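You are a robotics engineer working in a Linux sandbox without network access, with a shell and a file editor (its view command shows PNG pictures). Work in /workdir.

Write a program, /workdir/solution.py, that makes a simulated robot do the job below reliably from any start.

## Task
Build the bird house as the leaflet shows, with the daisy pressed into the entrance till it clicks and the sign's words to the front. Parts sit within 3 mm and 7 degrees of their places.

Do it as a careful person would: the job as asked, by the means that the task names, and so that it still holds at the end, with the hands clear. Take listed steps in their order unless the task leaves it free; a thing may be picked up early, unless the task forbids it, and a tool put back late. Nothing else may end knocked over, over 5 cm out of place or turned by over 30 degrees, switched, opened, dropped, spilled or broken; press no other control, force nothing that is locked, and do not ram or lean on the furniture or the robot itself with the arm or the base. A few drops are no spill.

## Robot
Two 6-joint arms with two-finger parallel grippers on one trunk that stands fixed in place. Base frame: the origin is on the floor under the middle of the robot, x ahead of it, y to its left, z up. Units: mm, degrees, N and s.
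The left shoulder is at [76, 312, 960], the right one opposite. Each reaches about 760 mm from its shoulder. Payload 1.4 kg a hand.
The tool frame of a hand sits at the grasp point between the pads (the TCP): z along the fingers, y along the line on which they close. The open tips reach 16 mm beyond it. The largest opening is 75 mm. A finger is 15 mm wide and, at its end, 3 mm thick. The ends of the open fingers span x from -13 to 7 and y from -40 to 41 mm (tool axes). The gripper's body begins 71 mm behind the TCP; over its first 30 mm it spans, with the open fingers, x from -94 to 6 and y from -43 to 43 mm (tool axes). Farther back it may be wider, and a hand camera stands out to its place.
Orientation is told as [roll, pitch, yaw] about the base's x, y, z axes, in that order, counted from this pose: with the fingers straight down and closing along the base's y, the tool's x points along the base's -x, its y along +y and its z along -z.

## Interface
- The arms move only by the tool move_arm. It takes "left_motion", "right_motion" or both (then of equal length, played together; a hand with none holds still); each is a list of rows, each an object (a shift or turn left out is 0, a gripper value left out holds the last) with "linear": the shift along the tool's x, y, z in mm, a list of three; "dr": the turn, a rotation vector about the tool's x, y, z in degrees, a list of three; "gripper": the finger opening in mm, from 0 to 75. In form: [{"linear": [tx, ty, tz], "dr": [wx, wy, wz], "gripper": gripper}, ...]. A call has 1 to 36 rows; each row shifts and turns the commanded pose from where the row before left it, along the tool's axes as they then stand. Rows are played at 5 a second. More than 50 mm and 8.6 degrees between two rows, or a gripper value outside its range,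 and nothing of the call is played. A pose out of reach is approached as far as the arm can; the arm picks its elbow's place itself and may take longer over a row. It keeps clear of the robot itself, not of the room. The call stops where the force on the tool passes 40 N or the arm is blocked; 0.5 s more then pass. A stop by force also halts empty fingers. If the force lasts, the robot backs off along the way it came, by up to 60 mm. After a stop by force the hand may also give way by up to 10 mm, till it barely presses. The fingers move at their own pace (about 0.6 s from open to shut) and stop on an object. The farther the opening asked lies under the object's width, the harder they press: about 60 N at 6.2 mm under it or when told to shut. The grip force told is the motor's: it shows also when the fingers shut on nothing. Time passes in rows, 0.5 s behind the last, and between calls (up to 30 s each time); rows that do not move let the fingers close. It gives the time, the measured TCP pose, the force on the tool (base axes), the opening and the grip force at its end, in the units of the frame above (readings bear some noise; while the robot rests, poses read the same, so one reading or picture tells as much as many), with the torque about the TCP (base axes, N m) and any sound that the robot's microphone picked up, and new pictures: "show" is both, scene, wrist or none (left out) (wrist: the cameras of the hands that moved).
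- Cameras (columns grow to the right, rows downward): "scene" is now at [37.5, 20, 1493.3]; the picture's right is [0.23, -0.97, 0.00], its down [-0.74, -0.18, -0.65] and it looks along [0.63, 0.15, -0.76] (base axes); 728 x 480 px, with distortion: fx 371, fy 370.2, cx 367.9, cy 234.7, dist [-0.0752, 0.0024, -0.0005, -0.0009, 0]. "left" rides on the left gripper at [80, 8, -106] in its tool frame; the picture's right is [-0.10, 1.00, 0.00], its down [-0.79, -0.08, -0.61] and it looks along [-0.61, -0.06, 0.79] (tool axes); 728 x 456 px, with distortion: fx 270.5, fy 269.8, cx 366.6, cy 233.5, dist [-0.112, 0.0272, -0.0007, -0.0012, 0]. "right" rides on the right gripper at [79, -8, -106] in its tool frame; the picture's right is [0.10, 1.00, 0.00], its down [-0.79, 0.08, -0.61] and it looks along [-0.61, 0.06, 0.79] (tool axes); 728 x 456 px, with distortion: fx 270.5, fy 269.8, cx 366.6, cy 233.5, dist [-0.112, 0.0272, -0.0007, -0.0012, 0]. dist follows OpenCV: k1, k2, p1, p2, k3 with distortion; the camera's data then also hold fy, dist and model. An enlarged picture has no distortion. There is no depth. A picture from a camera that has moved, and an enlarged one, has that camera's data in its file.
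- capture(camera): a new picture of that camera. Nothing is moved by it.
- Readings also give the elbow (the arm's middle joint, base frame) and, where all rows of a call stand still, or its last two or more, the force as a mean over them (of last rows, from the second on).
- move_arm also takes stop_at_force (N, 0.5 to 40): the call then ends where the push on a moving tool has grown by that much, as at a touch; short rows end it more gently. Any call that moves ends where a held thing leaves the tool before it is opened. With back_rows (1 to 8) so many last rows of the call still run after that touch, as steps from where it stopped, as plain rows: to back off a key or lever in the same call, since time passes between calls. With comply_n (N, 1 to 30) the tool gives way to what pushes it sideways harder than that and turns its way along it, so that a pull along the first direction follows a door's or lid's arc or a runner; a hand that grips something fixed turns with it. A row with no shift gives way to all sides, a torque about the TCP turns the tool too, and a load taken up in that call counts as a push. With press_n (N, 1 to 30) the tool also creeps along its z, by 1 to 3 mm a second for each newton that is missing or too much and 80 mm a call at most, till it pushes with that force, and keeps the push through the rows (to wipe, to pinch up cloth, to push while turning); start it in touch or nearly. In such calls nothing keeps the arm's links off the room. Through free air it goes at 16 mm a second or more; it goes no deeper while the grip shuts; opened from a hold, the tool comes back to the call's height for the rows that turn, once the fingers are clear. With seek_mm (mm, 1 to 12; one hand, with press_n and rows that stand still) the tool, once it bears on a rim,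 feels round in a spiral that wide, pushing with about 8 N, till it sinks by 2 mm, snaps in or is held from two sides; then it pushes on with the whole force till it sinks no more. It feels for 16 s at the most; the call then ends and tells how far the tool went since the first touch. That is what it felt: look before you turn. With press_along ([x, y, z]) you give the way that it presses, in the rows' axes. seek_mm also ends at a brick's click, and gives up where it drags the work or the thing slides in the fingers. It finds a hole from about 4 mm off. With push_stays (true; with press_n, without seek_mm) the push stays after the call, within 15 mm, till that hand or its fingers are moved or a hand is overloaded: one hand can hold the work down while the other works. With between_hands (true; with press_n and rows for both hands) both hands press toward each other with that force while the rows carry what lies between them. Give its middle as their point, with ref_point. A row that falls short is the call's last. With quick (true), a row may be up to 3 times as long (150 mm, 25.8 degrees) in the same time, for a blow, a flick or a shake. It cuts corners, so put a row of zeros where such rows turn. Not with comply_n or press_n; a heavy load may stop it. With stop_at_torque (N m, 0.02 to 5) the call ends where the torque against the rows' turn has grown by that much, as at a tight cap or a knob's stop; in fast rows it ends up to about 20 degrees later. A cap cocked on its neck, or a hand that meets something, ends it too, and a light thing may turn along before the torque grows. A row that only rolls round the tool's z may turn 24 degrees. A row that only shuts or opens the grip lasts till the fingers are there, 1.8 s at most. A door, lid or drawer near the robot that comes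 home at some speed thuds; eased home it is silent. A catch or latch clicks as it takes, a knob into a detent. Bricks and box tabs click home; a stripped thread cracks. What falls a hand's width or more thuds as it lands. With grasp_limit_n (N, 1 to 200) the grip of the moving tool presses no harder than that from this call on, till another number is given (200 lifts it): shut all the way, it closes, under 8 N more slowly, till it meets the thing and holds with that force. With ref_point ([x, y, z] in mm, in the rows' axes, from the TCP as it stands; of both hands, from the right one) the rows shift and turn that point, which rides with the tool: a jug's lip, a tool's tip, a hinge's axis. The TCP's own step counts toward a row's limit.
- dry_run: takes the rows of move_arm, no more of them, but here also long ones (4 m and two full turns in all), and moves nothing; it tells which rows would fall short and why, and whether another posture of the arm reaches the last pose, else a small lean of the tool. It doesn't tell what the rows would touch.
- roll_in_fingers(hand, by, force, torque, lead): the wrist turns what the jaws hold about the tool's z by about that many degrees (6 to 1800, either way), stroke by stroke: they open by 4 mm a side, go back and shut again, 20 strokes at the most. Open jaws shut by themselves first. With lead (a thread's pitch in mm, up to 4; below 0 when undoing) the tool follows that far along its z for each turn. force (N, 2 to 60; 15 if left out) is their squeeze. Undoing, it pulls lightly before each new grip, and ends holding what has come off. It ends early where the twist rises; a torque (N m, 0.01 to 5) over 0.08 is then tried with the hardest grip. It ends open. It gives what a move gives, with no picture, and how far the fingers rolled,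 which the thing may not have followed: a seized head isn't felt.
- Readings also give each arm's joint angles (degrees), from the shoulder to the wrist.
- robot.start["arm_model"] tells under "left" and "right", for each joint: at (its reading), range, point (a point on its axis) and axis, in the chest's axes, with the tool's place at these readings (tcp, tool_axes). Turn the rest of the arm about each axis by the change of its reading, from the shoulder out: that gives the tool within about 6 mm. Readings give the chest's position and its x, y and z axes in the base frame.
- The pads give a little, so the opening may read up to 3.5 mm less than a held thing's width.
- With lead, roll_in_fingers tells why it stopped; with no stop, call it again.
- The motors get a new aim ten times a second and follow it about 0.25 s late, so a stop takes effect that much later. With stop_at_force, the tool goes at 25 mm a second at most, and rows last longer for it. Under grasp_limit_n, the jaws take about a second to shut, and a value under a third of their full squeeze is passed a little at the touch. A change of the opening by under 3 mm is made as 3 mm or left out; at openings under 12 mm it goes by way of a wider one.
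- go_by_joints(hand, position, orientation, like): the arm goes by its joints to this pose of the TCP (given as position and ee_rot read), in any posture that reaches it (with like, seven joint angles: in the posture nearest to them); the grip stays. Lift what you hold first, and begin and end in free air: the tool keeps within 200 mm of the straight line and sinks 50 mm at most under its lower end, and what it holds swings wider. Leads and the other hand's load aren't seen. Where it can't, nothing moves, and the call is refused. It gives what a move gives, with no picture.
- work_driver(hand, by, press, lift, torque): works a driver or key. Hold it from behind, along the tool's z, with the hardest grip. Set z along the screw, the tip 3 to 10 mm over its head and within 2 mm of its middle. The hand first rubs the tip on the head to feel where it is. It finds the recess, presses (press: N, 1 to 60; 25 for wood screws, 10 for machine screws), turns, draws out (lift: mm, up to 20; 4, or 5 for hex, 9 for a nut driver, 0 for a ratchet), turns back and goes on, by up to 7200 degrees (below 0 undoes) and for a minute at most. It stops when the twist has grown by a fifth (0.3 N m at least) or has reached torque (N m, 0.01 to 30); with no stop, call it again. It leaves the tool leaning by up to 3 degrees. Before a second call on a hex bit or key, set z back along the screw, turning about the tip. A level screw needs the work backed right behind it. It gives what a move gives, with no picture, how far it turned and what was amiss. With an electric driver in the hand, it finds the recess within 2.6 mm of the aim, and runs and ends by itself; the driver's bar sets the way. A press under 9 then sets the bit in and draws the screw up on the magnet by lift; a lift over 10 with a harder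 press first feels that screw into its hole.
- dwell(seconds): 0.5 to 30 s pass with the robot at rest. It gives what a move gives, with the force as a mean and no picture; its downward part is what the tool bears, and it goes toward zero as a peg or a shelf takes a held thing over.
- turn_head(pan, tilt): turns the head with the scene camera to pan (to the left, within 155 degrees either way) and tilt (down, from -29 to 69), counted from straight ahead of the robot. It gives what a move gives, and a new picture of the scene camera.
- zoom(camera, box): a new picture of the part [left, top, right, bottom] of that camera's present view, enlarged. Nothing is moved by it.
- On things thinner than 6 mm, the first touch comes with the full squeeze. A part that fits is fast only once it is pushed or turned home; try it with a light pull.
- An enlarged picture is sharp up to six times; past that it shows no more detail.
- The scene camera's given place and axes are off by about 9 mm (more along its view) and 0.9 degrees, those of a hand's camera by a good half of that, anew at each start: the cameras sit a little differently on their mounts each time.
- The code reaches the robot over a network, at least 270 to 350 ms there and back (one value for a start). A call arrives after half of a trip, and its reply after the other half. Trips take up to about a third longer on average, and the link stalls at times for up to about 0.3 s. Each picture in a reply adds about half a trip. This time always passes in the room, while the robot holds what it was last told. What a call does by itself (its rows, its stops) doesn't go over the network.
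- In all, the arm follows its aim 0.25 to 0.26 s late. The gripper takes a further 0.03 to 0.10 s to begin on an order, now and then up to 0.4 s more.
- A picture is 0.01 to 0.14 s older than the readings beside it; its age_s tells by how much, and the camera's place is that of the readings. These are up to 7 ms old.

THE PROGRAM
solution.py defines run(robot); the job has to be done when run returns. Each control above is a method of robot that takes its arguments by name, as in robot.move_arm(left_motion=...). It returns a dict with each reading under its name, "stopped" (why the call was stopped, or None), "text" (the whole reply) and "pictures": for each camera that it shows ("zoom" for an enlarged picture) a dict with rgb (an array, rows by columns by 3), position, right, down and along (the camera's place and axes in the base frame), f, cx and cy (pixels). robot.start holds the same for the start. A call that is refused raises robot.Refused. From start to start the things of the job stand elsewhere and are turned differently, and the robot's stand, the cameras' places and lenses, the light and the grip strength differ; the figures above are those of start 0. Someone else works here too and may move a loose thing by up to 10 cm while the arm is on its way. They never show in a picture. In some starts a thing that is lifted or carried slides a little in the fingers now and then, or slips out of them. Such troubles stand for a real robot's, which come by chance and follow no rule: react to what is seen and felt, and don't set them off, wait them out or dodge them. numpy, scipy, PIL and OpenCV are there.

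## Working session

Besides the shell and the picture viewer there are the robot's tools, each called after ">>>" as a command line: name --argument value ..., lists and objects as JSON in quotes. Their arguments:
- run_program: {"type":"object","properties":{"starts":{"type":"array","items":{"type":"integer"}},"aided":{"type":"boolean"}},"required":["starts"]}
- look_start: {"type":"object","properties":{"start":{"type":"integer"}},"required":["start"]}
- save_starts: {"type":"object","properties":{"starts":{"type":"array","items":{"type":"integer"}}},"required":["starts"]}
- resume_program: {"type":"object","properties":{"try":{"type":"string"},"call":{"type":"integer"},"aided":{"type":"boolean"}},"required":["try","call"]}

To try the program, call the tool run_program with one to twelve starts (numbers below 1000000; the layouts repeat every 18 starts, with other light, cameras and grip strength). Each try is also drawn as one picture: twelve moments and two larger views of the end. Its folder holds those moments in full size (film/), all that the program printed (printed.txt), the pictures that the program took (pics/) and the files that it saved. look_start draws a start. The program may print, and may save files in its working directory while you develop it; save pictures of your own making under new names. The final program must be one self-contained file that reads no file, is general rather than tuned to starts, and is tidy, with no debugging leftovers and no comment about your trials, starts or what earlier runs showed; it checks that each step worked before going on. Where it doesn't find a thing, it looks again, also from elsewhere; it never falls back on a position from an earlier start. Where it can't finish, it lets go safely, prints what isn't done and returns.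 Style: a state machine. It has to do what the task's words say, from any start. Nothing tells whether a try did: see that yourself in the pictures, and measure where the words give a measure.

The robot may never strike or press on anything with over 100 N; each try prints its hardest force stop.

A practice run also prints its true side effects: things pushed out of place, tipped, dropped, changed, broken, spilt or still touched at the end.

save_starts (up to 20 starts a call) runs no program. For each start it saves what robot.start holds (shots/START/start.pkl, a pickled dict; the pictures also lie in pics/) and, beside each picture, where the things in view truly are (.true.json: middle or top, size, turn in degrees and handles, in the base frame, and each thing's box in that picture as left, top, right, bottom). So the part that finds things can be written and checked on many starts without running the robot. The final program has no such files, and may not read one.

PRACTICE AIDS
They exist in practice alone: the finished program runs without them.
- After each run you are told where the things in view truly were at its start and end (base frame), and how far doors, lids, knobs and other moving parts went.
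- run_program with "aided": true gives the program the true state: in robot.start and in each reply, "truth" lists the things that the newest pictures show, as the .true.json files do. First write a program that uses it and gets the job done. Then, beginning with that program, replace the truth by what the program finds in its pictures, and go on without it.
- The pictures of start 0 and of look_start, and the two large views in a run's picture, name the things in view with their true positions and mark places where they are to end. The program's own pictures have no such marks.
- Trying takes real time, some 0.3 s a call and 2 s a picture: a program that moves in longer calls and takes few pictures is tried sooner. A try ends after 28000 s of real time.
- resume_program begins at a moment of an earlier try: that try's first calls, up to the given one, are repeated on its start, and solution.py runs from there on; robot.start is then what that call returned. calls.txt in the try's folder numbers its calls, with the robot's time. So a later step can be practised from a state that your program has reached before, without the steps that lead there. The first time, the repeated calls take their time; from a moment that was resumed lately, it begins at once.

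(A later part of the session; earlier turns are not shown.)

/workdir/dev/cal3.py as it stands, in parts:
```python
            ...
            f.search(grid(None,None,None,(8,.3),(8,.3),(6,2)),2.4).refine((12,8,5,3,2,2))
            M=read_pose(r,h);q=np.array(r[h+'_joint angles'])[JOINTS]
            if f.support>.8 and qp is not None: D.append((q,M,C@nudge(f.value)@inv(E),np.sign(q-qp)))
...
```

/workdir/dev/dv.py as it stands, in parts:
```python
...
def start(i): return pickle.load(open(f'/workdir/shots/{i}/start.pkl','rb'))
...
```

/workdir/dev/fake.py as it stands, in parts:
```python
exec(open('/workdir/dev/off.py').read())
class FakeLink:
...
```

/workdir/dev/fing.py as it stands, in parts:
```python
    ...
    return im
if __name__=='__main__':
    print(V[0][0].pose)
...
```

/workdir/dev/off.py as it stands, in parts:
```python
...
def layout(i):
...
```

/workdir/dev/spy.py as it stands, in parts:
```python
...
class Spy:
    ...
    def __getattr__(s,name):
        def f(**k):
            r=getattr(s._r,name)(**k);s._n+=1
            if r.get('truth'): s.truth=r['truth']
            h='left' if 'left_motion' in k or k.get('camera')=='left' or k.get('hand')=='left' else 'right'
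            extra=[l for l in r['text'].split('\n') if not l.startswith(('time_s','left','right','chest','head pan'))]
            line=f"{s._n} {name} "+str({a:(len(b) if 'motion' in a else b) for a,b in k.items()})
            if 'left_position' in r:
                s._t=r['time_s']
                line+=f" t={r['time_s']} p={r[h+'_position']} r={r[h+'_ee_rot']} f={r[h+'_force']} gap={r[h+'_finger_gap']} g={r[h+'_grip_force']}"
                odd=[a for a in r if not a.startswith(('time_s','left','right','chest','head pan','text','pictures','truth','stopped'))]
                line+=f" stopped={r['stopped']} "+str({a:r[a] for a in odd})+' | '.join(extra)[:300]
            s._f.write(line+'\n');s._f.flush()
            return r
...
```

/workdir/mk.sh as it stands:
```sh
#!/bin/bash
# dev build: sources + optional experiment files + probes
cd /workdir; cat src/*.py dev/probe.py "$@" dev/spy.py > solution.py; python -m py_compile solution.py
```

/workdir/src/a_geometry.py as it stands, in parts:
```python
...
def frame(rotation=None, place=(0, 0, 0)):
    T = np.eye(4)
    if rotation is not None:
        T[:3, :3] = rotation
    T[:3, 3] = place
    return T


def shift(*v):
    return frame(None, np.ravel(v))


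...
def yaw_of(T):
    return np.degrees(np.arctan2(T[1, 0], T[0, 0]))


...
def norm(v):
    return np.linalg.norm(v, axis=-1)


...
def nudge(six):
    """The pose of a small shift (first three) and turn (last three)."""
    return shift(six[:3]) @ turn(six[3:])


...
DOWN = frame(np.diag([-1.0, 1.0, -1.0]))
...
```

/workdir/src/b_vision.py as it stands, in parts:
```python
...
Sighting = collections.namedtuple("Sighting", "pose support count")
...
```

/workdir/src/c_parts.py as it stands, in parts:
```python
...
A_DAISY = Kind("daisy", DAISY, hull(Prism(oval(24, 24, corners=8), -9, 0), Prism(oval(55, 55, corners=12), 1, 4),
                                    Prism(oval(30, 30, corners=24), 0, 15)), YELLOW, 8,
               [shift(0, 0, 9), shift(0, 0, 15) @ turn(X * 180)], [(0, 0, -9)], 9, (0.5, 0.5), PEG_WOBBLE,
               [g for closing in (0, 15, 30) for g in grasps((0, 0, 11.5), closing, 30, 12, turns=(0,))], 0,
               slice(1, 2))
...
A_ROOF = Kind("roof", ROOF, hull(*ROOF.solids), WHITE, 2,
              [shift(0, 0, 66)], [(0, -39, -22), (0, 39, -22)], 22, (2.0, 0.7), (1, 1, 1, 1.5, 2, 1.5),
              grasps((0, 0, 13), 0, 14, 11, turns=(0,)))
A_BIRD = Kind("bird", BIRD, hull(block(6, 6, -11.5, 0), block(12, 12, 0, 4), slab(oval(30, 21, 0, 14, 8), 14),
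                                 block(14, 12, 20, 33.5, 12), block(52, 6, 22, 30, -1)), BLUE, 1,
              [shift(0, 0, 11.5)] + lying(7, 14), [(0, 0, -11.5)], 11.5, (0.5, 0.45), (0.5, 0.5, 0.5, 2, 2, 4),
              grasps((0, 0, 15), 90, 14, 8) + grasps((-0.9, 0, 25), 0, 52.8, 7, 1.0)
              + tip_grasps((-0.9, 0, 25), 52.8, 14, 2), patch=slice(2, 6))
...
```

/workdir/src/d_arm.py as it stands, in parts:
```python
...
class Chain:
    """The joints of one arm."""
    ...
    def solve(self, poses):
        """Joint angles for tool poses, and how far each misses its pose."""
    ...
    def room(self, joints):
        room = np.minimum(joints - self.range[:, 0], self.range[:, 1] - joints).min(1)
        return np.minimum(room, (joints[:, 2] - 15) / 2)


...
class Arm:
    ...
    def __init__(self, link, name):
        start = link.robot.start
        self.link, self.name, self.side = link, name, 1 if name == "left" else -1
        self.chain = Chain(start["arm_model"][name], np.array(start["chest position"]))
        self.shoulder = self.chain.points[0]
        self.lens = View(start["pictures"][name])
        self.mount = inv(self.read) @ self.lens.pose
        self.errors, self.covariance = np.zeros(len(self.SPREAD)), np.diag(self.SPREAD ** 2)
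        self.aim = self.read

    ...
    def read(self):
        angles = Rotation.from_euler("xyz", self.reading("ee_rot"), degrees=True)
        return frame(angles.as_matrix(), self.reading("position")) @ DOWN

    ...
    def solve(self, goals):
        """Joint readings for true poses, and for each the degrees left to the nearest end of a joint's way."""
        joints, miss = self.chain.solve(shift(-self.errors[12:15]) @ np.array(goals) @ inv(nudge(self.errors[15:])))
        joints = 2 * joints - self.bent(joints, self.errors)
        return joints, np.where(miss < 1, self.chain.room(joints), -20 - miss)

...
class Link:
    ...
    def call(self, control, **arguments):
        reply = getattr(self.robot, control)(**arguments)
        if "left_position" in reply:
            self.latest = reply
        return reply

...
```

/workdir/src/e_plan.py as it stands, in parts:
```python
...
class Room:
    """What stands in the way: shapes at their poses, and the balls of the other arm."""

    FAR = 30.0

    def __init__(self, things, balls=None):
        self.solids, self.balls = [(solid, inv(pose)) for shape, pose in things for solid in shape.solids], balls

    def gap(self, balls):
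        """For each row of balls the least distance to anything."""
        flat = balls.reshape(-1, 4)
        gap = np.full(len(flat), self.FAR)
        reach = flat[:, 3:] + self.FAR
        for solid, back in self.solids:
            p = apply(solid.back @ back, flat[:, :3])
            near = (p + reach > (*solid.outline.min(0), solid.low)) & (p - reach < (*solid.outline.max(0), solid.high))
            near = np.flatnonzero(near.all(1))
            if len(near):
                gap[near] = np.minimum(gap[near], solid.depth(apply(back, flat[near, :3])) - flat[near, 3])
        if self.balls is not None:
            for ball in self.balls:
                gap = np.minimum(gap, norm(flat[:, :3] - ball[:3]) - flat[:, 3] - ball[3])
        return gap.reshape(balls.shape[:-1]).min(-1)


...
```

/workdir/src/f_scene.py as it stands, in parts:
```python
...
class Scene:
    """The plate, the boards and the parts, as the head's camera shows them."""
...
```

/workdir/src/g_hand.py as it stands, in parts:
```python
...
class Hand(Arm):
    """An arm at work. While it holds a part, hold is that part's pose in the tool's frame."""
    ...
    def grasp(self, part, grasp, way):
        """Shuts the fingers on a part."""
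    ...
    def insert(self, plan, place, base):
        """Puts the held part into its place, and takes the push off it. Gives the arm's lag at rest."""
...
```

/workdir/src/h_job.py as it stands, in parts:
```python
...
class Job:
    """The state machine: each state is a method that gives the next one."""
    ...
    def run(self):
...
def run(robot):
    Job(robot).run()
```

```bash
cd /workdir; sed -i 's/    FAR = 30.0/    FAR = 36.0/' src/e_plan.py
cat > dev/dry.py <<'E'
# kinematic dry run of the whole job: perfect arms, perfect vision
exec(open('/workdir/dev/off.py').read())
import types,traceback
class DryRobot:
    Refused=RuntimeError
    def __init__(s,i):
        s.start=start(i);s.state=dict(s.start);s.n=0;s.rows=0
        s.ch={h:Chain(s.start['arm_model'][h],np.array(s.start['chest position'])) for h in('left','right')}
        s.T={h:frame(Rotation.from_euler('xyz',s.start[h+'_ee_rot'],degrees=True).as_matrix(),s.start[h+'_position'])@DOWN for h in s.ch}
        s.width={'left':0,'right':0}
    def move_arm(s,**k):
        s.n+=1;s.state=dict(s.state,stopped=None,text='')
        for h in s.ch:
            rows=k.get(h+'_motion',[]);s.rows+=len(rows);assert len(rows)<=36
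            for r in rows:
                assert norm(r['linear'])<50 and norm(r['dr'])<8.6,r
                s.T[h]=s.T[h]@nudge(np.r_[r['linear'],r['dr']])
                if 'gripper' in r: s.state[h+'_finger_gap']=max(r['gripper'],s.width[h]-1)
            if rows:
                q,m=s.ch[h].solve(s.T[h]);assert m[0]<1 and s.ch[h].room(q)[0]>-1,('reach',m,q)
                s.state.update({h+'_position':s.T[h][:3,3].copy(),h+'_ee_rot':Rotation.from_matrix((s.T[h]@DOWN)[:3,:3]).as_euler('xyz',degrees=True),h+'_joint angles':np.insert(q[0],2,0)})
        return s.state
    def dwell(s,**k): return s.state
class SPY: _n=0
def locate(views,shape,g,*a,**k): return Sighting(np.reshape(g,(-1,4,4))[0],0.9,100)
Hand.view=lambda s,*a,**k:None
Hand.calibrate=lambda s:True
Scene.close_view=lambda s,*a,**k:None
_g=Hand.grasp
def _grasp(s,part,grasp,way,*a,**k):
    s.link.robot.width[s.name]=grasp.width;OUT.append(f'{part.kind.name[:3]}:{s.name[0].upper()}{grasp.width:.0f}/{grasp.tilt}');return _g(s,part,grasp,way,*a,**k)
Hand.grasp=_grasp
_s=Hand.shove
def _shove(s,*a):
    _s(s,*a);OUT[-1]+=f'(turn>{yaw_of(s.scene.bases["plate"]):.0f})'
Hand.shove=_shove
_t=Hand.travel
def _travel(s,*a,**k):
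    try: return _t(s,*a,**k)
    except Trouble: OUT.append('NOWAY@'+traceback.extract_stack()[-2].name);raise
Hand.travel=_travel
def dry(i,edit=None):
    global OUT
    OUT=[];r=DryRobot(i);job=Job(r);sc=job.scene;P,BL,BR,parts=layout(i)
    if not any(k is A_BIRD for k,_ in parts): parts.append((A_BIRD,BR@shift(100,85,12)))
    if not any(k is A_ROOF for k,_ in parts): parts.append((A_ROOF,BR@shift(-45,80,66)))
    if not any(k is A_DAISY for k,_ in parts): parts.append((A_DAISY,BR@shift(-30,-30,9)))
    def survey():
        if not sc.bases:
            sc.bases.update(plate=P,left=BL,right=BR)
            for p in sc.parts: p.pose=parts.pop([k is p.kind for k,_ in parts].index(True))[1]
            if edit: edit(sc)
    sc.survey=survey;t=time.time()
    globals()['print']=lambda *a,**k:OUT.append(str(a[0])) if isinstance(a[0],str) and a[0].endswith('.') else None
    try: job.run()
    except Exception: OUT.append(traceback.format_exc(limit=-3))
    del globals()['print']
    print(i,f'{time.time()-t:.0f}s calls={r.n} rows={r.rows} built={sum(p.step is not None for p in sc.parts)}',' '.join(OUT),flush=True)
if __name__=='__main__':
    for i in sys.argv[1:]: dry(int(i))
E
cat > dry.sh <<'E'
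cd /workdir; export OMP_NUM_THREADS=1
a=();b=();n=0;for i in "$@"; do if ((n++%2)); then a+=($i); else b+=($i); fi; done
python dev/dry.py ${a[@]} > /tmp/a0 2>&1 & python dev/dry.py ${b[@]} > /tmp/a1 2>&1; wait; cat /tmp/a0 /tmp/a1
E
chmod +x dry.sh; bash dry.sh 0 2 8 13 6 11
```

```text
2 7s calls=160 rows=1517 built=8 pos:L20/30 pos:L20/30(turn>-90) pos:L20/30(turn>-90) pos:L20/30 pos:L20/30 pos:L20/30 sid:L4/30 sid:L4/30 pla:L71/40 ent:L71/30
13 8s calls=153 rows=1608 built=8 pos:L20/20 pos:R20/30(turn>-90) pos:R20/30 pos:L20/30 pos:L20/20 sid:R4/30 sid:L4/30 pla:L71/50 ent:L4/30
11 10s calls=175 rows=1817 built=8 pos:L20/40 pos:R20/40(turn>-149) pos:R20/30(turn>-90) pos:R20/30(turn>-90) pos:L20/40 pos:L20/30 pos:L20/30 sid:L4/40 sid:L4/30 pla:L71/50 ent:L71/40
0 7s calls=152 rows=1493 built=8 pos:L20/20 pos:L20/30(turn>-90) pos:L20/30 pos:L20/30 pos:L20/30 sid:L4/30 sid:L4/30 pla:L71/30 ent:L71/30
8 8s calls=174 rows=1710 built=8 pos:L20/30 pos:L20/30(turn>-125) pos:L20/30(turn>-90) pos:L20/30(turn>-90) pos:L20/30 pos:L20/30 pos:L20/30 sid:L4/30 sid:L4/30 pla:L71/40 ent:L71/40
6 10s calls=166 rows=1771 built=8 pos:L20/20 pos:R20/30(turn>-90) pos:L20/20(turn>-90) pos:R20/40 pos:L20/20 pos:L20/30 sid:L4/30 sid:L4/30 pla:L71/40 ent:L4/30
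```

```bash
cd /workdir; ./mk.sh
```

```text
(no output)
```

>>> run_program --starts '[0,8]'

```text
start 0: the program ran to its end; ended at 692 s after 441 calls; force stops 0; side effects: house side is still touched; house side does not stay where it was left; picture: runs/012_start0/film.png
truly, at the start (base frame, mm): lawn plate middle [487.0, 36.0, 758.0], turned -91.0 degrees; corner post middle [377.0, 444.0, 812.0], turned -96.0 degrees; corner post middle [370.0, 374.0, 812.0], turned -96.0 degrees; corner post middle [362.0, 304.0, 812.0], turned -96.0 degrees; corner post middle [355.0, 235.0, 812.0], turned -96.0 degrees; side wall middle [462.0, 395.0, 806.0], turned -96.0 degrees; side wall middle [449.0, 265.0, 806.0], turned -96.0 degrees; plain gable middle [572.0, 384.0, 833.0], turned -96.0 degrees; entrance gable middle [558.0, 254.0, 833.0], turned -96.0 degrees; pitched roof middle [573.0, -189.0, 802.0], turned -89.0 degrees; picket fence middle [382.0, -154.0, 782.0], turned -89.0 degrees; picket fence middle [385.0, -254.0, 782.0], turned -89.0 degrees; garden sign middle [467.0, -332.0, 800.0], turned -89.0 degrees; wooden bird middle [582.0, -333.0, 779.0], turned -89.0 degrees; daisy ring middle [467.0, -214.0, 768.0], turned -94.0 degrees; art brush middle [340.0, -540.0, 755.0], turned -90.0 degrees
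truly, at the end (base frame, mm): lawn plate middle [418.0, 49.0, 758.0], turned -89.0 degrees; corner post middle [391.0, 11.0, 812.0], turned -89.0 degrees; corner post middle [481.0, 92.0, 811.0], turned -179.0 degrees; corner post middle [496.0, 17.0, 812.0], turned -88.0 degrees; corner post middle [397.0, 90.0, 811.0], turned -89.0 degrees; side wall middle [462.0, 395.0, 806.0], turned -96.0 degrees; side wall middle [443.0, 26.0, 871.0], turned 175.0 degrees; plain gable middle [571.0, 384.0, 833.0], turned -96.0 degrees; entrance gable middle [558.0, 254.0, 833.0], turned -96.0 degrees; pitched roof middle [573.0, -189.0, 802.0], turned -89.0 degrees; picket fence middle [382.0, -154.0, 782.0], turned -89.0 degrees; picket fence middle [385.0, -254.0, 782.0], turned -89.0 degrees; garden sign middle [467.0, -332.0, 800.0], turned -89.0 degrees; wooden bird middle [582.0, -333.0, 779.0], turned -89.0 degrees; daisy ring middle [467.0, -214.0, 768.0], turned -94.0 degrees; roof board middle [494.0, -236.0, 759.0], turned -89.0 degrees
Setback: the right arm finds no clear way.
Setback: the right arm finds no clear way.
post 3 0.89 [ 0.04 -0.31  0.13 -0.09 -0.34 -1.87] 117
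post 0 0.89 [ 0.22 -0.14  0.21  0.2  -0.83  0.34] 168
post 1 0.83 [-0.2  -0.21 -0.2  -0.11  0.61 -1.45] 228
post 2 0.89 [ 0.02  0.02  0.39  0.02 -0.27 -1.71] 256
Traceback (most recent call last):
  File "solution.py", line 1769, in run
    try: _run(SPY)
         ~~~~^^^^^
  File "solution.py", line 1723, in run
    Job(robot).run()
    ~~~~~~~~~~~~~~^^
  File "solution.py", line 1639, in run
    state = state()
  File "solution.py", line 1699, in insert
    lag = hand.insert(self.plan, self.place, self.base)
  File "solution.py", line 1553, in insert
    for goal, lag in self.line_up(plan, place, base):
                     ~~~~~~~~~~~~^^^^^^^^^^^^^^^^^^^
  File "solution.py", line 1525, in line_up
    self.play([read @ lag for read in self.reads_for(poses)])
    ~~~~~~~~~^^^^^^^^^^^^^^^^^^^^^^^^^^^^^^^^^^^^^^^^^^^^^^^^
  File "solution.py", line 809, in play
    reply = self.link.call("move_arm", **{f"{self.name}_motion": rows}, **options)
  File "solution.py", line 840, in call
    reply = getattr(self.robot, control)(**arguments)
  File "solution.py", line 1752, in f
    r=getattr(s._r,name)(**k);s._n+=1
Refused: row 2 steps farther than a row can; nothing moved
cpu 46.682689783 calls 440 t 689.2

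start 8: the program ran to its end; ended at 831 s after 495 calls; force stops 0; side effects: house back is still touched; picture: runs/012_start8/film.png
truly, at the start (base frame, mm): lawn plate middle [533.0, 44.0, 758.0], turned 106.0 degrees; corner post middle [436.0, 457.0, 812.0], turned -86.0 degrees; corner post middle [440.0, 387.0, 812.0], turned -86.0 degrees; corner post middle [445.0, 317.0, 812.0], turned -86.0 degrees; corner post middle [449.0, 247.0, 812.0], turned -86.0 degrees; side wall middle [528.0, 423.0, 806.0], turned -86.0 degrees; side wall middle [536.0, 293.0, 806.0], turned -86.0 degrees; plain gable middle [638.0, 429.0, 833.0], turned -86.0 degrees; entrance gable middle [646.0, 300.0, 833.0], turned -86.0 degrees; pitched roof middle [625.0, -200.0, 802.0], turned -90.0 degrees; picket fence middle [435.0, -160.0, 782.0], turned -90.0 degrees; picket fence middle [435.0, -260.0, 782.0], turned -90.0 degrees; garden sign middle [515.0, -340.0, 800.0], turned -90.0 degrees; wooden bird middle [702.0, -363.0, 772.0], turned -160.0 degrees; daisy ring middle [505.0, -170.0, 768.0], turned -90.0 degrees; art brush middle [390.0, -540.0, 755.0], turned -90.0 degrees
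truly, at the end (base frame, mm): lawn plate middle [482.0, 58.0, 758.0], turned -90.0 degrees; corner post middle [462.0, 99.0, 811.0], turned -90.0 degrees; corner post middle [546.0, 100.0, 811.0], turned -90.0 degrees; corner post middle [546.0, 15.0, 811.0], turned -90.0 degrees; corner post middle [462.0, 15.0, 811.0], turned 90.0 degrees; side wall middle [504.0, 100.0, 816.0], turned -179.0 degrees; side wall middle [503.0, 15.0, 816.0], turned 0.0 degrees; plain gable middle [543.0, 58.0, 984.0], turned -91.0 degrees; entrance gable middle [646.0, 300.0, 833.0], turned -86.0 degrees; pitched roof middle [625.0, -200.0, 802.0], turned -90.0 degrees; picket fence middle [435.0, -160.0, 782.0], turned -90.0 degrees; picket fence middle [435.0, -260.0, 782.0], turned -90.0 degrees; garden sign middle [515.0, -340.0, 800.0], turned -90.0 degrees; wooden bird middle [702.0, -363.0, 772.0], turned -160.0 degrees; daisy ring middle [505.0, -170.0, 768.0], turned -90.0 degrees; art brush middle [390.0, -540.0, 755.0], turned -90.0 degrees
post 2 0.78 [ 0.49 -0.1   0.11 -0.12 -0.59 -0.3 ] 85
post 0 0.82 [ 0.28  0.03  0.35  0.13 -0.62  0.18] 182
post 1 0.8 [ 0.24  0.06 -0.15 -0.18 -0.19 -0.26] 256
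post 3 0.88 [ 0.75 -0.05  0.07 -0.11 -0.26  0.33] 292
side wall 4 0.88 [-0.14 -0.27  0.6   0.24 -0.9   0.1 ] 429
side wall 5 0.86 [-0.25 -0.04  0.44 -0.16 -0.78  0.52] 472
Setback: the plate or board is not where it was.
cpu 91.937324768 calls 495 t 830.2
```

```bash
cd /workdir && wc -l src/*.py dev/*.py && cat src/a_geometry.py src/b_vision.py
```

```text
   217 src/a_geometry.py
   220 src/b_vision.py
   165 src/c_parts.py
   256 src/d_arm.py
   205 src/e_plan.py
   249 src/f_scene.py
   305 src/g_hand.py
   106 src/h_job.py
    19 dev/base.py
    39 dev/cal.py
    42 dev/cal2.py
    43 dev/cal3.py
    60 dev/dry.py
    29 dev/dv.py
    35 dev/ex.py
    24 dev/ex2.py
    67 dev/ex3.py
     9 dev/ex4.py
     6 dev/ex5.py
    33 dev/fake.py
    22 dev/fing.py
    39 dev/fing2.py
    30 dev/kin.py
    39 dev/meas.py
    43 dev/off.py
    18 dev/probe.py
    31 dev/spy.py
    16 dev/t1.py
     4 dev/t2.py
  2371 total
import collections
import functools
import itertools

import cv2
import numpy as np
from scipy.spatial.transform import Rotation

X, Y, Z = np.eye(3)


class Trouble(Exception):
    """Something is not as it should be; the job goes on from a new look at the table."""


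# ---------------------------------------------------------------- poses (4 x 4 matrices, mm and degrees)

def frame(rotation=None, place=(0, 0, 0)):
    T = np.eye(4)
    if rotation is not None:
        T[:3, :3] = rotation
    T[:3, 3] = place
    return T


def shift(*v):
    return frame(None, np.ravel(v))


def turn(vector):
    """The pose that turns by a rotation vector."""
    return frame(cv2.Rodrigues(np.radians(np.asarray(vector, float)))[0])


def standing(x, y, z, yaw):
    return shift(x, y, z) @ turn(Z * yaw)


def inv(T):
    return frame(T[:3, :3].T, -T[:3, :3].T @ T[:3, 3])


def apply(T, points):
    return np.asarray(points, float) @ T[:3, :3].T + T[:3, 3]


def rotvec(T):
    return Rotation.from_matrix(T[:3, :3]).as_rotvec(degrees=True)


def yaw_of(T):
    return np.degrees(np.arctan2(T[1, 0], T[0, 0]))


def wrap(angle, period=360):
    return (angle + period / 2) % period - period / 2


def norm(v):
    return np.linalg.norm(v, axis=-1)


def unit(v):
    return v / np.maximum(norm(v), 1e-9)[..., None]


def nudge(six):
    """The pose of a small shift (first three) and turn (last three)."""
    return shift(six[:3]) @ turn(six[3:])


def offset(A, B):
    """The shift and turn from A to B, in A's axes."""
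    D = inv(A) @ B
    return np.r_[D[:3, 3], rotvec(D)]


def between(A, B, share):
    return A @ nudge(offset(A, B) * share)


def about(point, T):
    """The motion T, done about a point."""
    return shift(point) @ T @ shift(-np.asarray(point, float))


DOWN = frame(np.diag([-1.0, 1.0, -1.0]))


def tool_pose(place, yaw=0.0, tilt=0.0):
    """The fingers point down, tilted about their closing line toward the heading yaw."""
    return standing(*place, yaw) @ turn(-Y * tilt) @ DOWN


# ---------------------------------------------------------------- shapes

def rectangle(w, h, x=0.0, y=0.0):
    return np.array([(-1, -1), (1, -1), (1, 1), (-1, 1)]) * (w / 2, h / 2) + (x, y)


def oval(w, h, x=0.0, y=0.0, corners=32):
    a = np.arange(corners) * 2 * np.pi / corners
    return np.c_[np.cos(a) * w / 2 + x, np.sin(a) * h / 2 + y]


class Prism:
    """An outline (anticlockwise) drawn out along the z of its own pose; one with no depth is a flat mark."""

    def __init__(self, outline, low, high, pose=None):
        self.outline, self.low, self.high = np.asarray(outline, float), low, high
        self.pose = np.eye(4) if pose is None else pose
        self.back = inv(self.pose)

    def edges(self):
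        """Rows of start, end and the normals of the two faces that meet there."""
        a = self.outline
        b = np.roll(a, -1, 0)
        n = len(a)
        out = np.c_[unit((b - a)[:, ::-1] * (1, -1)), np.zeros(n)]
        up = np.tile(Z, (n, 1))
        a0, b0, a1, b1 = (np.c_[p, np.full(n, z)] for z in (self.low, self.high) for p in (a, b))
        rows = [(a1, b1, up, up)] if self.low == self.high else [
            (a1, b1, up, out), (a0, b0, -up, out), (a0, a1, out, np.roll(out, 1, 0))]
        rows = np.concatenate([np.stack(r, 1) for r in rows]) @ self.pose[:3, :3].T
        rows[:, :2] += self.pose[:3, 3]
        return rows

    def depth(self, points):
        """Roughly the distance of points from the surface, below 0 inside."""
        p = apply(self.back, points)
        a = self.outline
        e = np.roll(a, -1, 0) - a
        d = p[:, None, :2] - a
        t = np.clip((d * e).sum(2) / (e * e).sum(1), 0, 1)
        side = norm(d - t[..., None] * e).min(1) * np.where(self.holds(p[:, :2]), -1, 1)
        end = np.maximum(self.low - p[:, 2], p[:, 2] - self.high)
        return np.hypot(np.maximum(side, 0), np.maximum(end, 0)) + np.minimum(np.maximum(side, end), 0)

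    def holds(self, p):
        a, b = self.outline, np.roll(self.outline, -1, 0)
        spans = (a[:, 1] > p[:, 1:]) != (b[:, 1] > p[:, 1:])
        slope = (b[:, 0] - a[:, 0]) / (b[:, 1] - a[:, 1] + 1e-12)
        return (spans & (p[:, :1] < a[:, 0] + (p[:, 1:] - a[:, 1]) * slope)).sum(1) % 2 == 1

    def hides(self, eye, points):
        """Which points it hides from the eye."""
        eye, p = apply(self.back, eye), apply(self.back, points)
        ray = p - eye
        dz = np.where(np.abs(ray[:, 2]) < 1e-9, 1e-9, ray[:, 2])
        t = np.sort(np.c_[(self.low - eye[2]) / dz, (self.high - eye[2]) / dz], 1).clip(0, 1)
        near, far = (eye[:2] + ray[:, :2] * t[:, k:k + 1] for k in (0, 1))
        a = self.outline
        hit = (t[:, 1] > t[:, 0]) & (np.maximum(near, far) > a.min(0)).all(1)
        hit &= (np.minimum(near, far) < a.max(0)).all(1)
        if hit.any():
            near, way = near[hit], (far - near)[hit]
            e = np.roll(a, -1, 0) - a
            d = a - near[:, None]
            cross = way[:, :1] * e[:, 1] - way[:, 1:] * e[:, 0] + 1e-12
            s = (d[..., 0] * e[:, 1] - d[..., 1] * e[:, 0]) / cross
            u = (d[..., 0] * way[:, 1:] - d[..., 1] * way[:, :1]) / cross
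            hit[hit] = ((s >= 0) & (s <= 1) & (u >= 0) & (u <= 1)).any(1) | self.holds(near)
        return hit


def block(w, d, low, high, x=0.0, y=0.0):
    return Prism(rectangle(w, d, x, y), low, high)


UPRIGHT = turn(X * 90)


def slab(outline, thick, y=0.0):
    """An outline in x and z, with its thickness along y."""
    return Prism(outline, -y - thick / 2, -y + thick / 2, UPRIGHT)


def mark(outline, height, pose=None):
    return Prism(outline, height, height, pose)


class Shape:
    """A rigid thing: solid prisms and flat marks, with points spread along all its edges."""

    def __init__(self, solids, marks=(), spacing=3.0):
        self.solids = list(solids)
        rows = np.concatenate([p.edges() for p in self.solids + list(marks)])
        lengths = norm(rows[:, 1] - rows[:, 0])
        counts = np.maximum(1, np.round(lengths / spacing)).astype(int)
        edge = np.repeat(np.arange(len(rows)), counts)
        share = np.concatenate([(np.arange(n) + 0.5) / n for n in counts])
        a, b, n1, n2 = rows[edge].transpose(1, 0, 2)
        points = a + (b - a) * share[:, None]
        keep = np.ones(len(points), bool)
        for solid in self.solids:
            keep &= solid.depth(points + 0.05 * (n1 + n2)) > 0
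        self.points, self.along = points[keep], unit(b - a)[keep]
        self.normals = np.stack([n1, n2], 1)[keep]
        self.share = (lengths / counts / spacing)[edge][keep].clip(0, 1)
        bend = (n1 * n2).sum(1)[keep]
        self.rounded = (bend > 0.85) & (bend < 0.99999)
        self.middle = (self.points.min(0) + self.points.max(0)) / 2
        self.radius = norm(self.points - self.middle).max()

    def hides(self, pose, eye, points):
        back = inv(pose)
        eye, points = apply(back, eye), apply(back, points)
        hidden = np.zeros(len(points), bool)
        ray = unit(points - eye)
        near = norm(np.cross(ray, self.middle - eye)) < self.radius + 1
        if near.any():
            hidden[near] = np.any([solid.hides(eye, points[near]) for solid in self.solids], 0)
        return hidden

    def distance(self, pose, points):
        points = apply(inv(pose), points)
        return np.min([solid.depth(points) for solid in self.solids], 0)


# ---------------------------------------------------------------- pictures and fitting shapes to them

class View:
    """One picture with its camera."""

    def __init__(self, picture):
        self.rgb = np.asarray(picture["rgb"])
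        self.height, self.width = self.rgb.shape[:2]
        axes = np.array([picture["right"], picture["down"], picture["along"]]).T
        self.pose = frame(Rotation.from_matrix(axes).as_matrix(), picture["position"])
        self.focal = np.array([picture["f"], picture.get("fy", picture["f"])])
        self.centre = np.array([picture["cx"], picture["cy"]])
        self.dist = np.array(picture.get("dist", [0.0] * 5), float)
        self.layers = {}

    def pixels(self, points):
        """Where points, given in the camera's axes, show."""
        depth = np.maximum(points[..., 2], 1.0)
        x, y = (points[..., 0] / depth).clip(-2.5, 2.5), (points[..., 1] / depth).clip(-2.5, 2.5)
        k1, k2, p1, p2, k3 = self.dist
        r2 = x * x + y * y
        gain = 1 + r2 * (k1 + r2 * (k2 + r2 * k3))
        u = x * gain + 2 * p1 * x * y + p2 * (r2 + 2 * x * x)
        v = y * gain + 2 * p2 * x * y + p1 * (r2 + 2 * y * y)
        return np.stack([u, v], -1) * self.focal + self.centre

    def project(self, points):
        return self.pixels(apply(inv(self.pose), points))

    def rays(self, pixels):
        """The lines of sight through pixels, in the base frame."""
        p = (np.asarray(pixels, float).reshape(-1, 1, 2) - self.centre) / self.focal
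        p = cv2.undistortPoints(p, np.eye(3), self.dist)[:, 0]
        return unit(np.c_[p, np.ones(len(p))]) @ self.pose[:3, :3].T

    def on_level(self, pixels, z):
        rays, eye = self.rays(pixels), self.pose[:3, 3]
        return eye + rays * ((z - eye[2]) / rays[:, 2])[:, None]

    def inside(self, pixels, margin=3):
        return ((pixels > margin) & (pixels < (self.width - 1 - margin, self.height - 1 - margin))).all(-1)

    def tones(self, blur):
        """Log brightness and two colour contrasts, so that an edge looks alike in any light."""
        if blur not in self.layers:
            r, g, b = cv2.split(np.log(cv2.GaussianBlur(self.rgb.astype(np.float32), (0, 0), blur) + 25))
            self.layers[blur] = cv2.merge([(r + g + b) / 3, 2.0 * (g - r), 1.2 * ((r + g) / 2 - b)])
        return self.layers[blur]

    def sample(self, image, pixels):
        shape = pixels.shape[:-1]
        flat = pixels.reshape(-1, 2).astype(np.float32)
        flat = np.pad(flat, ((0, -len(flat) % 512), (0, 0))).reshape(-1, 512, 2)
        values = cv2.remap(image, flat, None, cv2.INTER_LINEAR, borderMode=cv2.BORDER_REPLICATE)
        return values.reshape(-1, *image.shape[2:])[:int(np.prod(shape))].reshape(*shape, *image.shape[2:])


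class Outline:
    """The edge points of a shape that a view shows, with the way in which they move in it."""

    def __init__(self, view, shape, pose, cover=(), only=None):
        self.view = view
        local = inv(view.pose) @ pose
        eye = inv(local)[:3, 3]
        sight = unit(eye - shape.points)
        facing = (shape.normals * sight[:, None]).sum(2)
        keep = (facing.max(1) > 0.02) & ~(shape.rounded & (facing.min(1) > 0))
        keep &= norm(np.cross(sight, shape.along)) > 0.15
        seen = apply(local, shape.points)
        keep &= view.inside(view.pixels(seen)) & (seen[:, 2] > 20)
        if only is not None:
            keep &= only(shape.points)
        index = np.flatnonzero(keep)
        lifted = shape.points[index] + 0.12 * shape.normals[index].sum(1) + 0.3 * sight[index]
        shown = ~shape.hides(np.eye(4), eye, lifted)
        lifted = apply(pose, lifted)
        for other, other_pose in cover:
            shown &= ~other.hides(other_pose, view.pose[:3, 3], lifted)
        index = index[shown]
        self.index, self.points, self.share = index, shape.points[index], shape.share[index]
        self.along = shape.along[index]
        self.place(pose)

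    def place(self, pose):
        local = inv(self.view.pose) @ pose
        self.pixels = self.view.pixels(apply(local, self.points))
        self.tangent = unit(self.view.pixels(apply(local, self.points + 0.2 * self.along)) - self.pixels)
        self.normal = self.tangent[:, ::-1] * (1, -1)
        self.local = local

    def moves(self, pose):
        """How far each point moves across its edge when the shape goes to another pose."""
        pixels = self.view.pixels(apply(inv(self.view.pose) @ pose, self.points))
        return ((pixels - self.pixels) * self.normal).sum(1)

    def profile(self, reach, blur, step=1.0):
        """The strength of an edge at each distance across each point."""
        steps = np.arange(-round(reach / step) - 1, round(reach / step) + 2) * step
        across = self.pixels[:, None] + steps[:, None] * self.normal[:, None]
        image = self.view.tones(blur)
        tones = sum(self.view.sample(image, across + k * blur * self.tangent[:, None]) for k in (-2, 0, 2)) / 3
        strength = norm(tones[:, 2:] - tones[:, :-2]) / (2 * step) * np.hypot(blur, 0.9) * 2.5
        return steps[1:-1], strength * self.view.inside(across[:, 1:-1], 1)

    def match(self, reach, blur):
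        """For each point the distance to the likeliest edge, and how clear that edge is (0 to 1)."""
        step = max(0.5, blur / 2)
        steps, strength = self.profile(reach + step, blur, step)
        left, mid, right = strength[:, :-2], strength[:, 1:-1], strength[:, 2:]
        clear = mid ** 2 / (mid ** 2 + FAINT_EDGE ** 2)
        merit = ((mid >= left) & (mid > right)) * clear * mid ** 0.25 * np.exp(-(steps[1:-1] / reach) ** 2)
        rows, best = np.arange(len(mid)), merit.argmax(1)
        left, mid, right = left[rows, best], mid[rows, best], right[rows, best]
        fine = (0.5 * (left - right) / np.minimum(left - 2 * mid + right, -1e-9)).clip(-1, 1)
        return steps[1:-1][best] + fine * step, clear[rows, best] * (merit[rows, best] > 0)


FAINT_EDGE = 0.07


class Fit:
    """Fits unknowns so that shapes meet the edges in pictures.

    Each item is (view, shape, a function from the unknowns to the shape's pose, what may cover it, which points
    count). The spread tells how far each unknown may lie from zero.
    """

    def __init__(self, items, spread):
        self.items = [tuple(item) + ((), None)[len(item) - 3:] for item in items]
        self.spread = np.array(spread, float)
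        self.value = np.zeros(len(self.spread))
        self.support, self.count, self.merit = 0.0, 0.0, -1.0

    def outlines(self):
        found = [(Outline(view, shape, pose(self.value), cover, only), pose)
                 for view, shape, pose, cover, only in self.items]
        return [(outline, pose) for outline, pose in found if len(outline.points)]

    def slopes(self, outlines):
        steps = np.diag(np.minimum(self.spread, 1.0) * 0.02)
        return np.concatenate([np.array([outline.moves(pose(self.value + step)) / step.sum() for step in steps]).T
                               for outline, pose in outlines])

    def search(self, trials, blur):
        """Goes to that one of many changes of the unknowns at which most edges are met."""
        outlines = self.outlines()
        if not outlines:
            return self
        pick = slice(None, None, 1 + sum(len(o.points) for o, _ in outlines) // 500)
        moves = np.float32(self.slopes(outlines)[pick]) @ np.float32(trials).T / (blur / 2)
        reach = min(int(np.abs(moves).max()) + 1, 300)
        strength = np.concatenate([o.profile(reach * blur / 2, blur, blur / 2)[1] for o, _ in outlines])[pick]
        share = np.concatenate([o.share for o, _ in outlines])[pick]
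        clear = strength / (strength + 3 * FAINT_EDGE)
        clear = (clear - cv2.blur(clear, (21, 1))) * share[:, None]
        columns = (moves + reach + 0.5).astype(int).clip(0, 2 * reach)
        merit = np.take_along_axis(clear, columns, 1).sum(0) / share.sum()
        merit -= 0.002 * (((self.value + trials) / self.spread) ** 2).sum(1)
        self.value, self.merit = self.value + trials[merit.argmax()], merit.max()
        return self

    def refine(self, reaches=(8, 5, 3, 2, 2)):
        for reach in reaches:
            outlines = self.outlines()
            if not outlines:
                self.support, self.count = 0.0, 0.0
                return self
            blur = 0.8 if reach < 4 else 1.4 if reach < 10 else 2.4
            gap, clear = np.concatenate([o.match(reach, blur) for o, _ in outlines], 1)
            share = np.concatenate([o.share for o, _ in outlines])
            slopes = self.slopes(outlines)
            change = np.zeros(len(self.value))
            for scale in reach * np.array([1.0, 0.6, 0.4, 0.3, 0.3]):
                rest = gap - slopes @ change
                weight = share * clear / (1 + (rest / scale) ** 2) ** 2 / (2 * scale) ** 2
                normal = slopes.T @ (slopes * weight[:, None]) + np.diag(self.spread ** -2)
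                change = np.linalg.solve(normal, slopes.T @ (weight * gap) - self.value / self.spread ** 2)
            self.value = self.value + change
            met = share * clear * (np.abs(gap - slopes @ change) < 1.0)
            self.support, self.count = met.sum() / share.sum(), met.sum()
        return self


def grid(*axes):
    """All combinations of values; each axis is (half its range, its step), or None for zero alone."""
    ranges = [[0.0] if axis is None else np.arange(-round(axis[0] / axis[1]), round(axis[0] / axis[1]) + 1) * axis[1]
              for axis in axes]
    return np.stack(np.meshgrid(*ranges, indexing="ij"), -1).reshape(-1, len(axes))


Sighting = collections.namedtuple("Sighting", "pose support count")


def locate(views, shape, guesses, spread, span=None, cover=(), axes=None):
    """Fits a shape near a guessed pose, or near the best of several.

    It shifts and turns in the given axes, or else about its middle. The span is the grid that is searched in the
    first view; further views add detail.
    """
    def begin(guess):
        pivot = shift(apply(guess, shape.middle)) if axes is None else axes
        local = inv(pivot) @ guess
        fit = Fit([(views[0], shape, lambda v: pivot @ nudge(v) @ local, cover)], spread)
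        return fit.search(trials, 2.0) if span else fit

    def finish(fit):
        fit.refine((10, 7, 5, 3, 2) if span else (5, 3, 2))
        fit.items = [(view, *fit.items[0][1:]) for view in views]
        fit.refine((5, 3, 2, 2) if len(views) > 1 else (2,))
        return Sighting(fit.items[0][2](fit.value), fit.support * (fit.count > 12), fit.count)

    trials = grid(*span) if span else None
    fits = sorted(map(begin, np.reshape(guesses, (-1, 4, 4))), key=lambda fit: -fit.merit)
    return max(map(finish, fits[:4]), key=lambda seen: seen.support)


def flat_span(reach, step, swing, turn_step):
    return (reach, step), (reach, step), None, None, None, (swing, turn_step)
```

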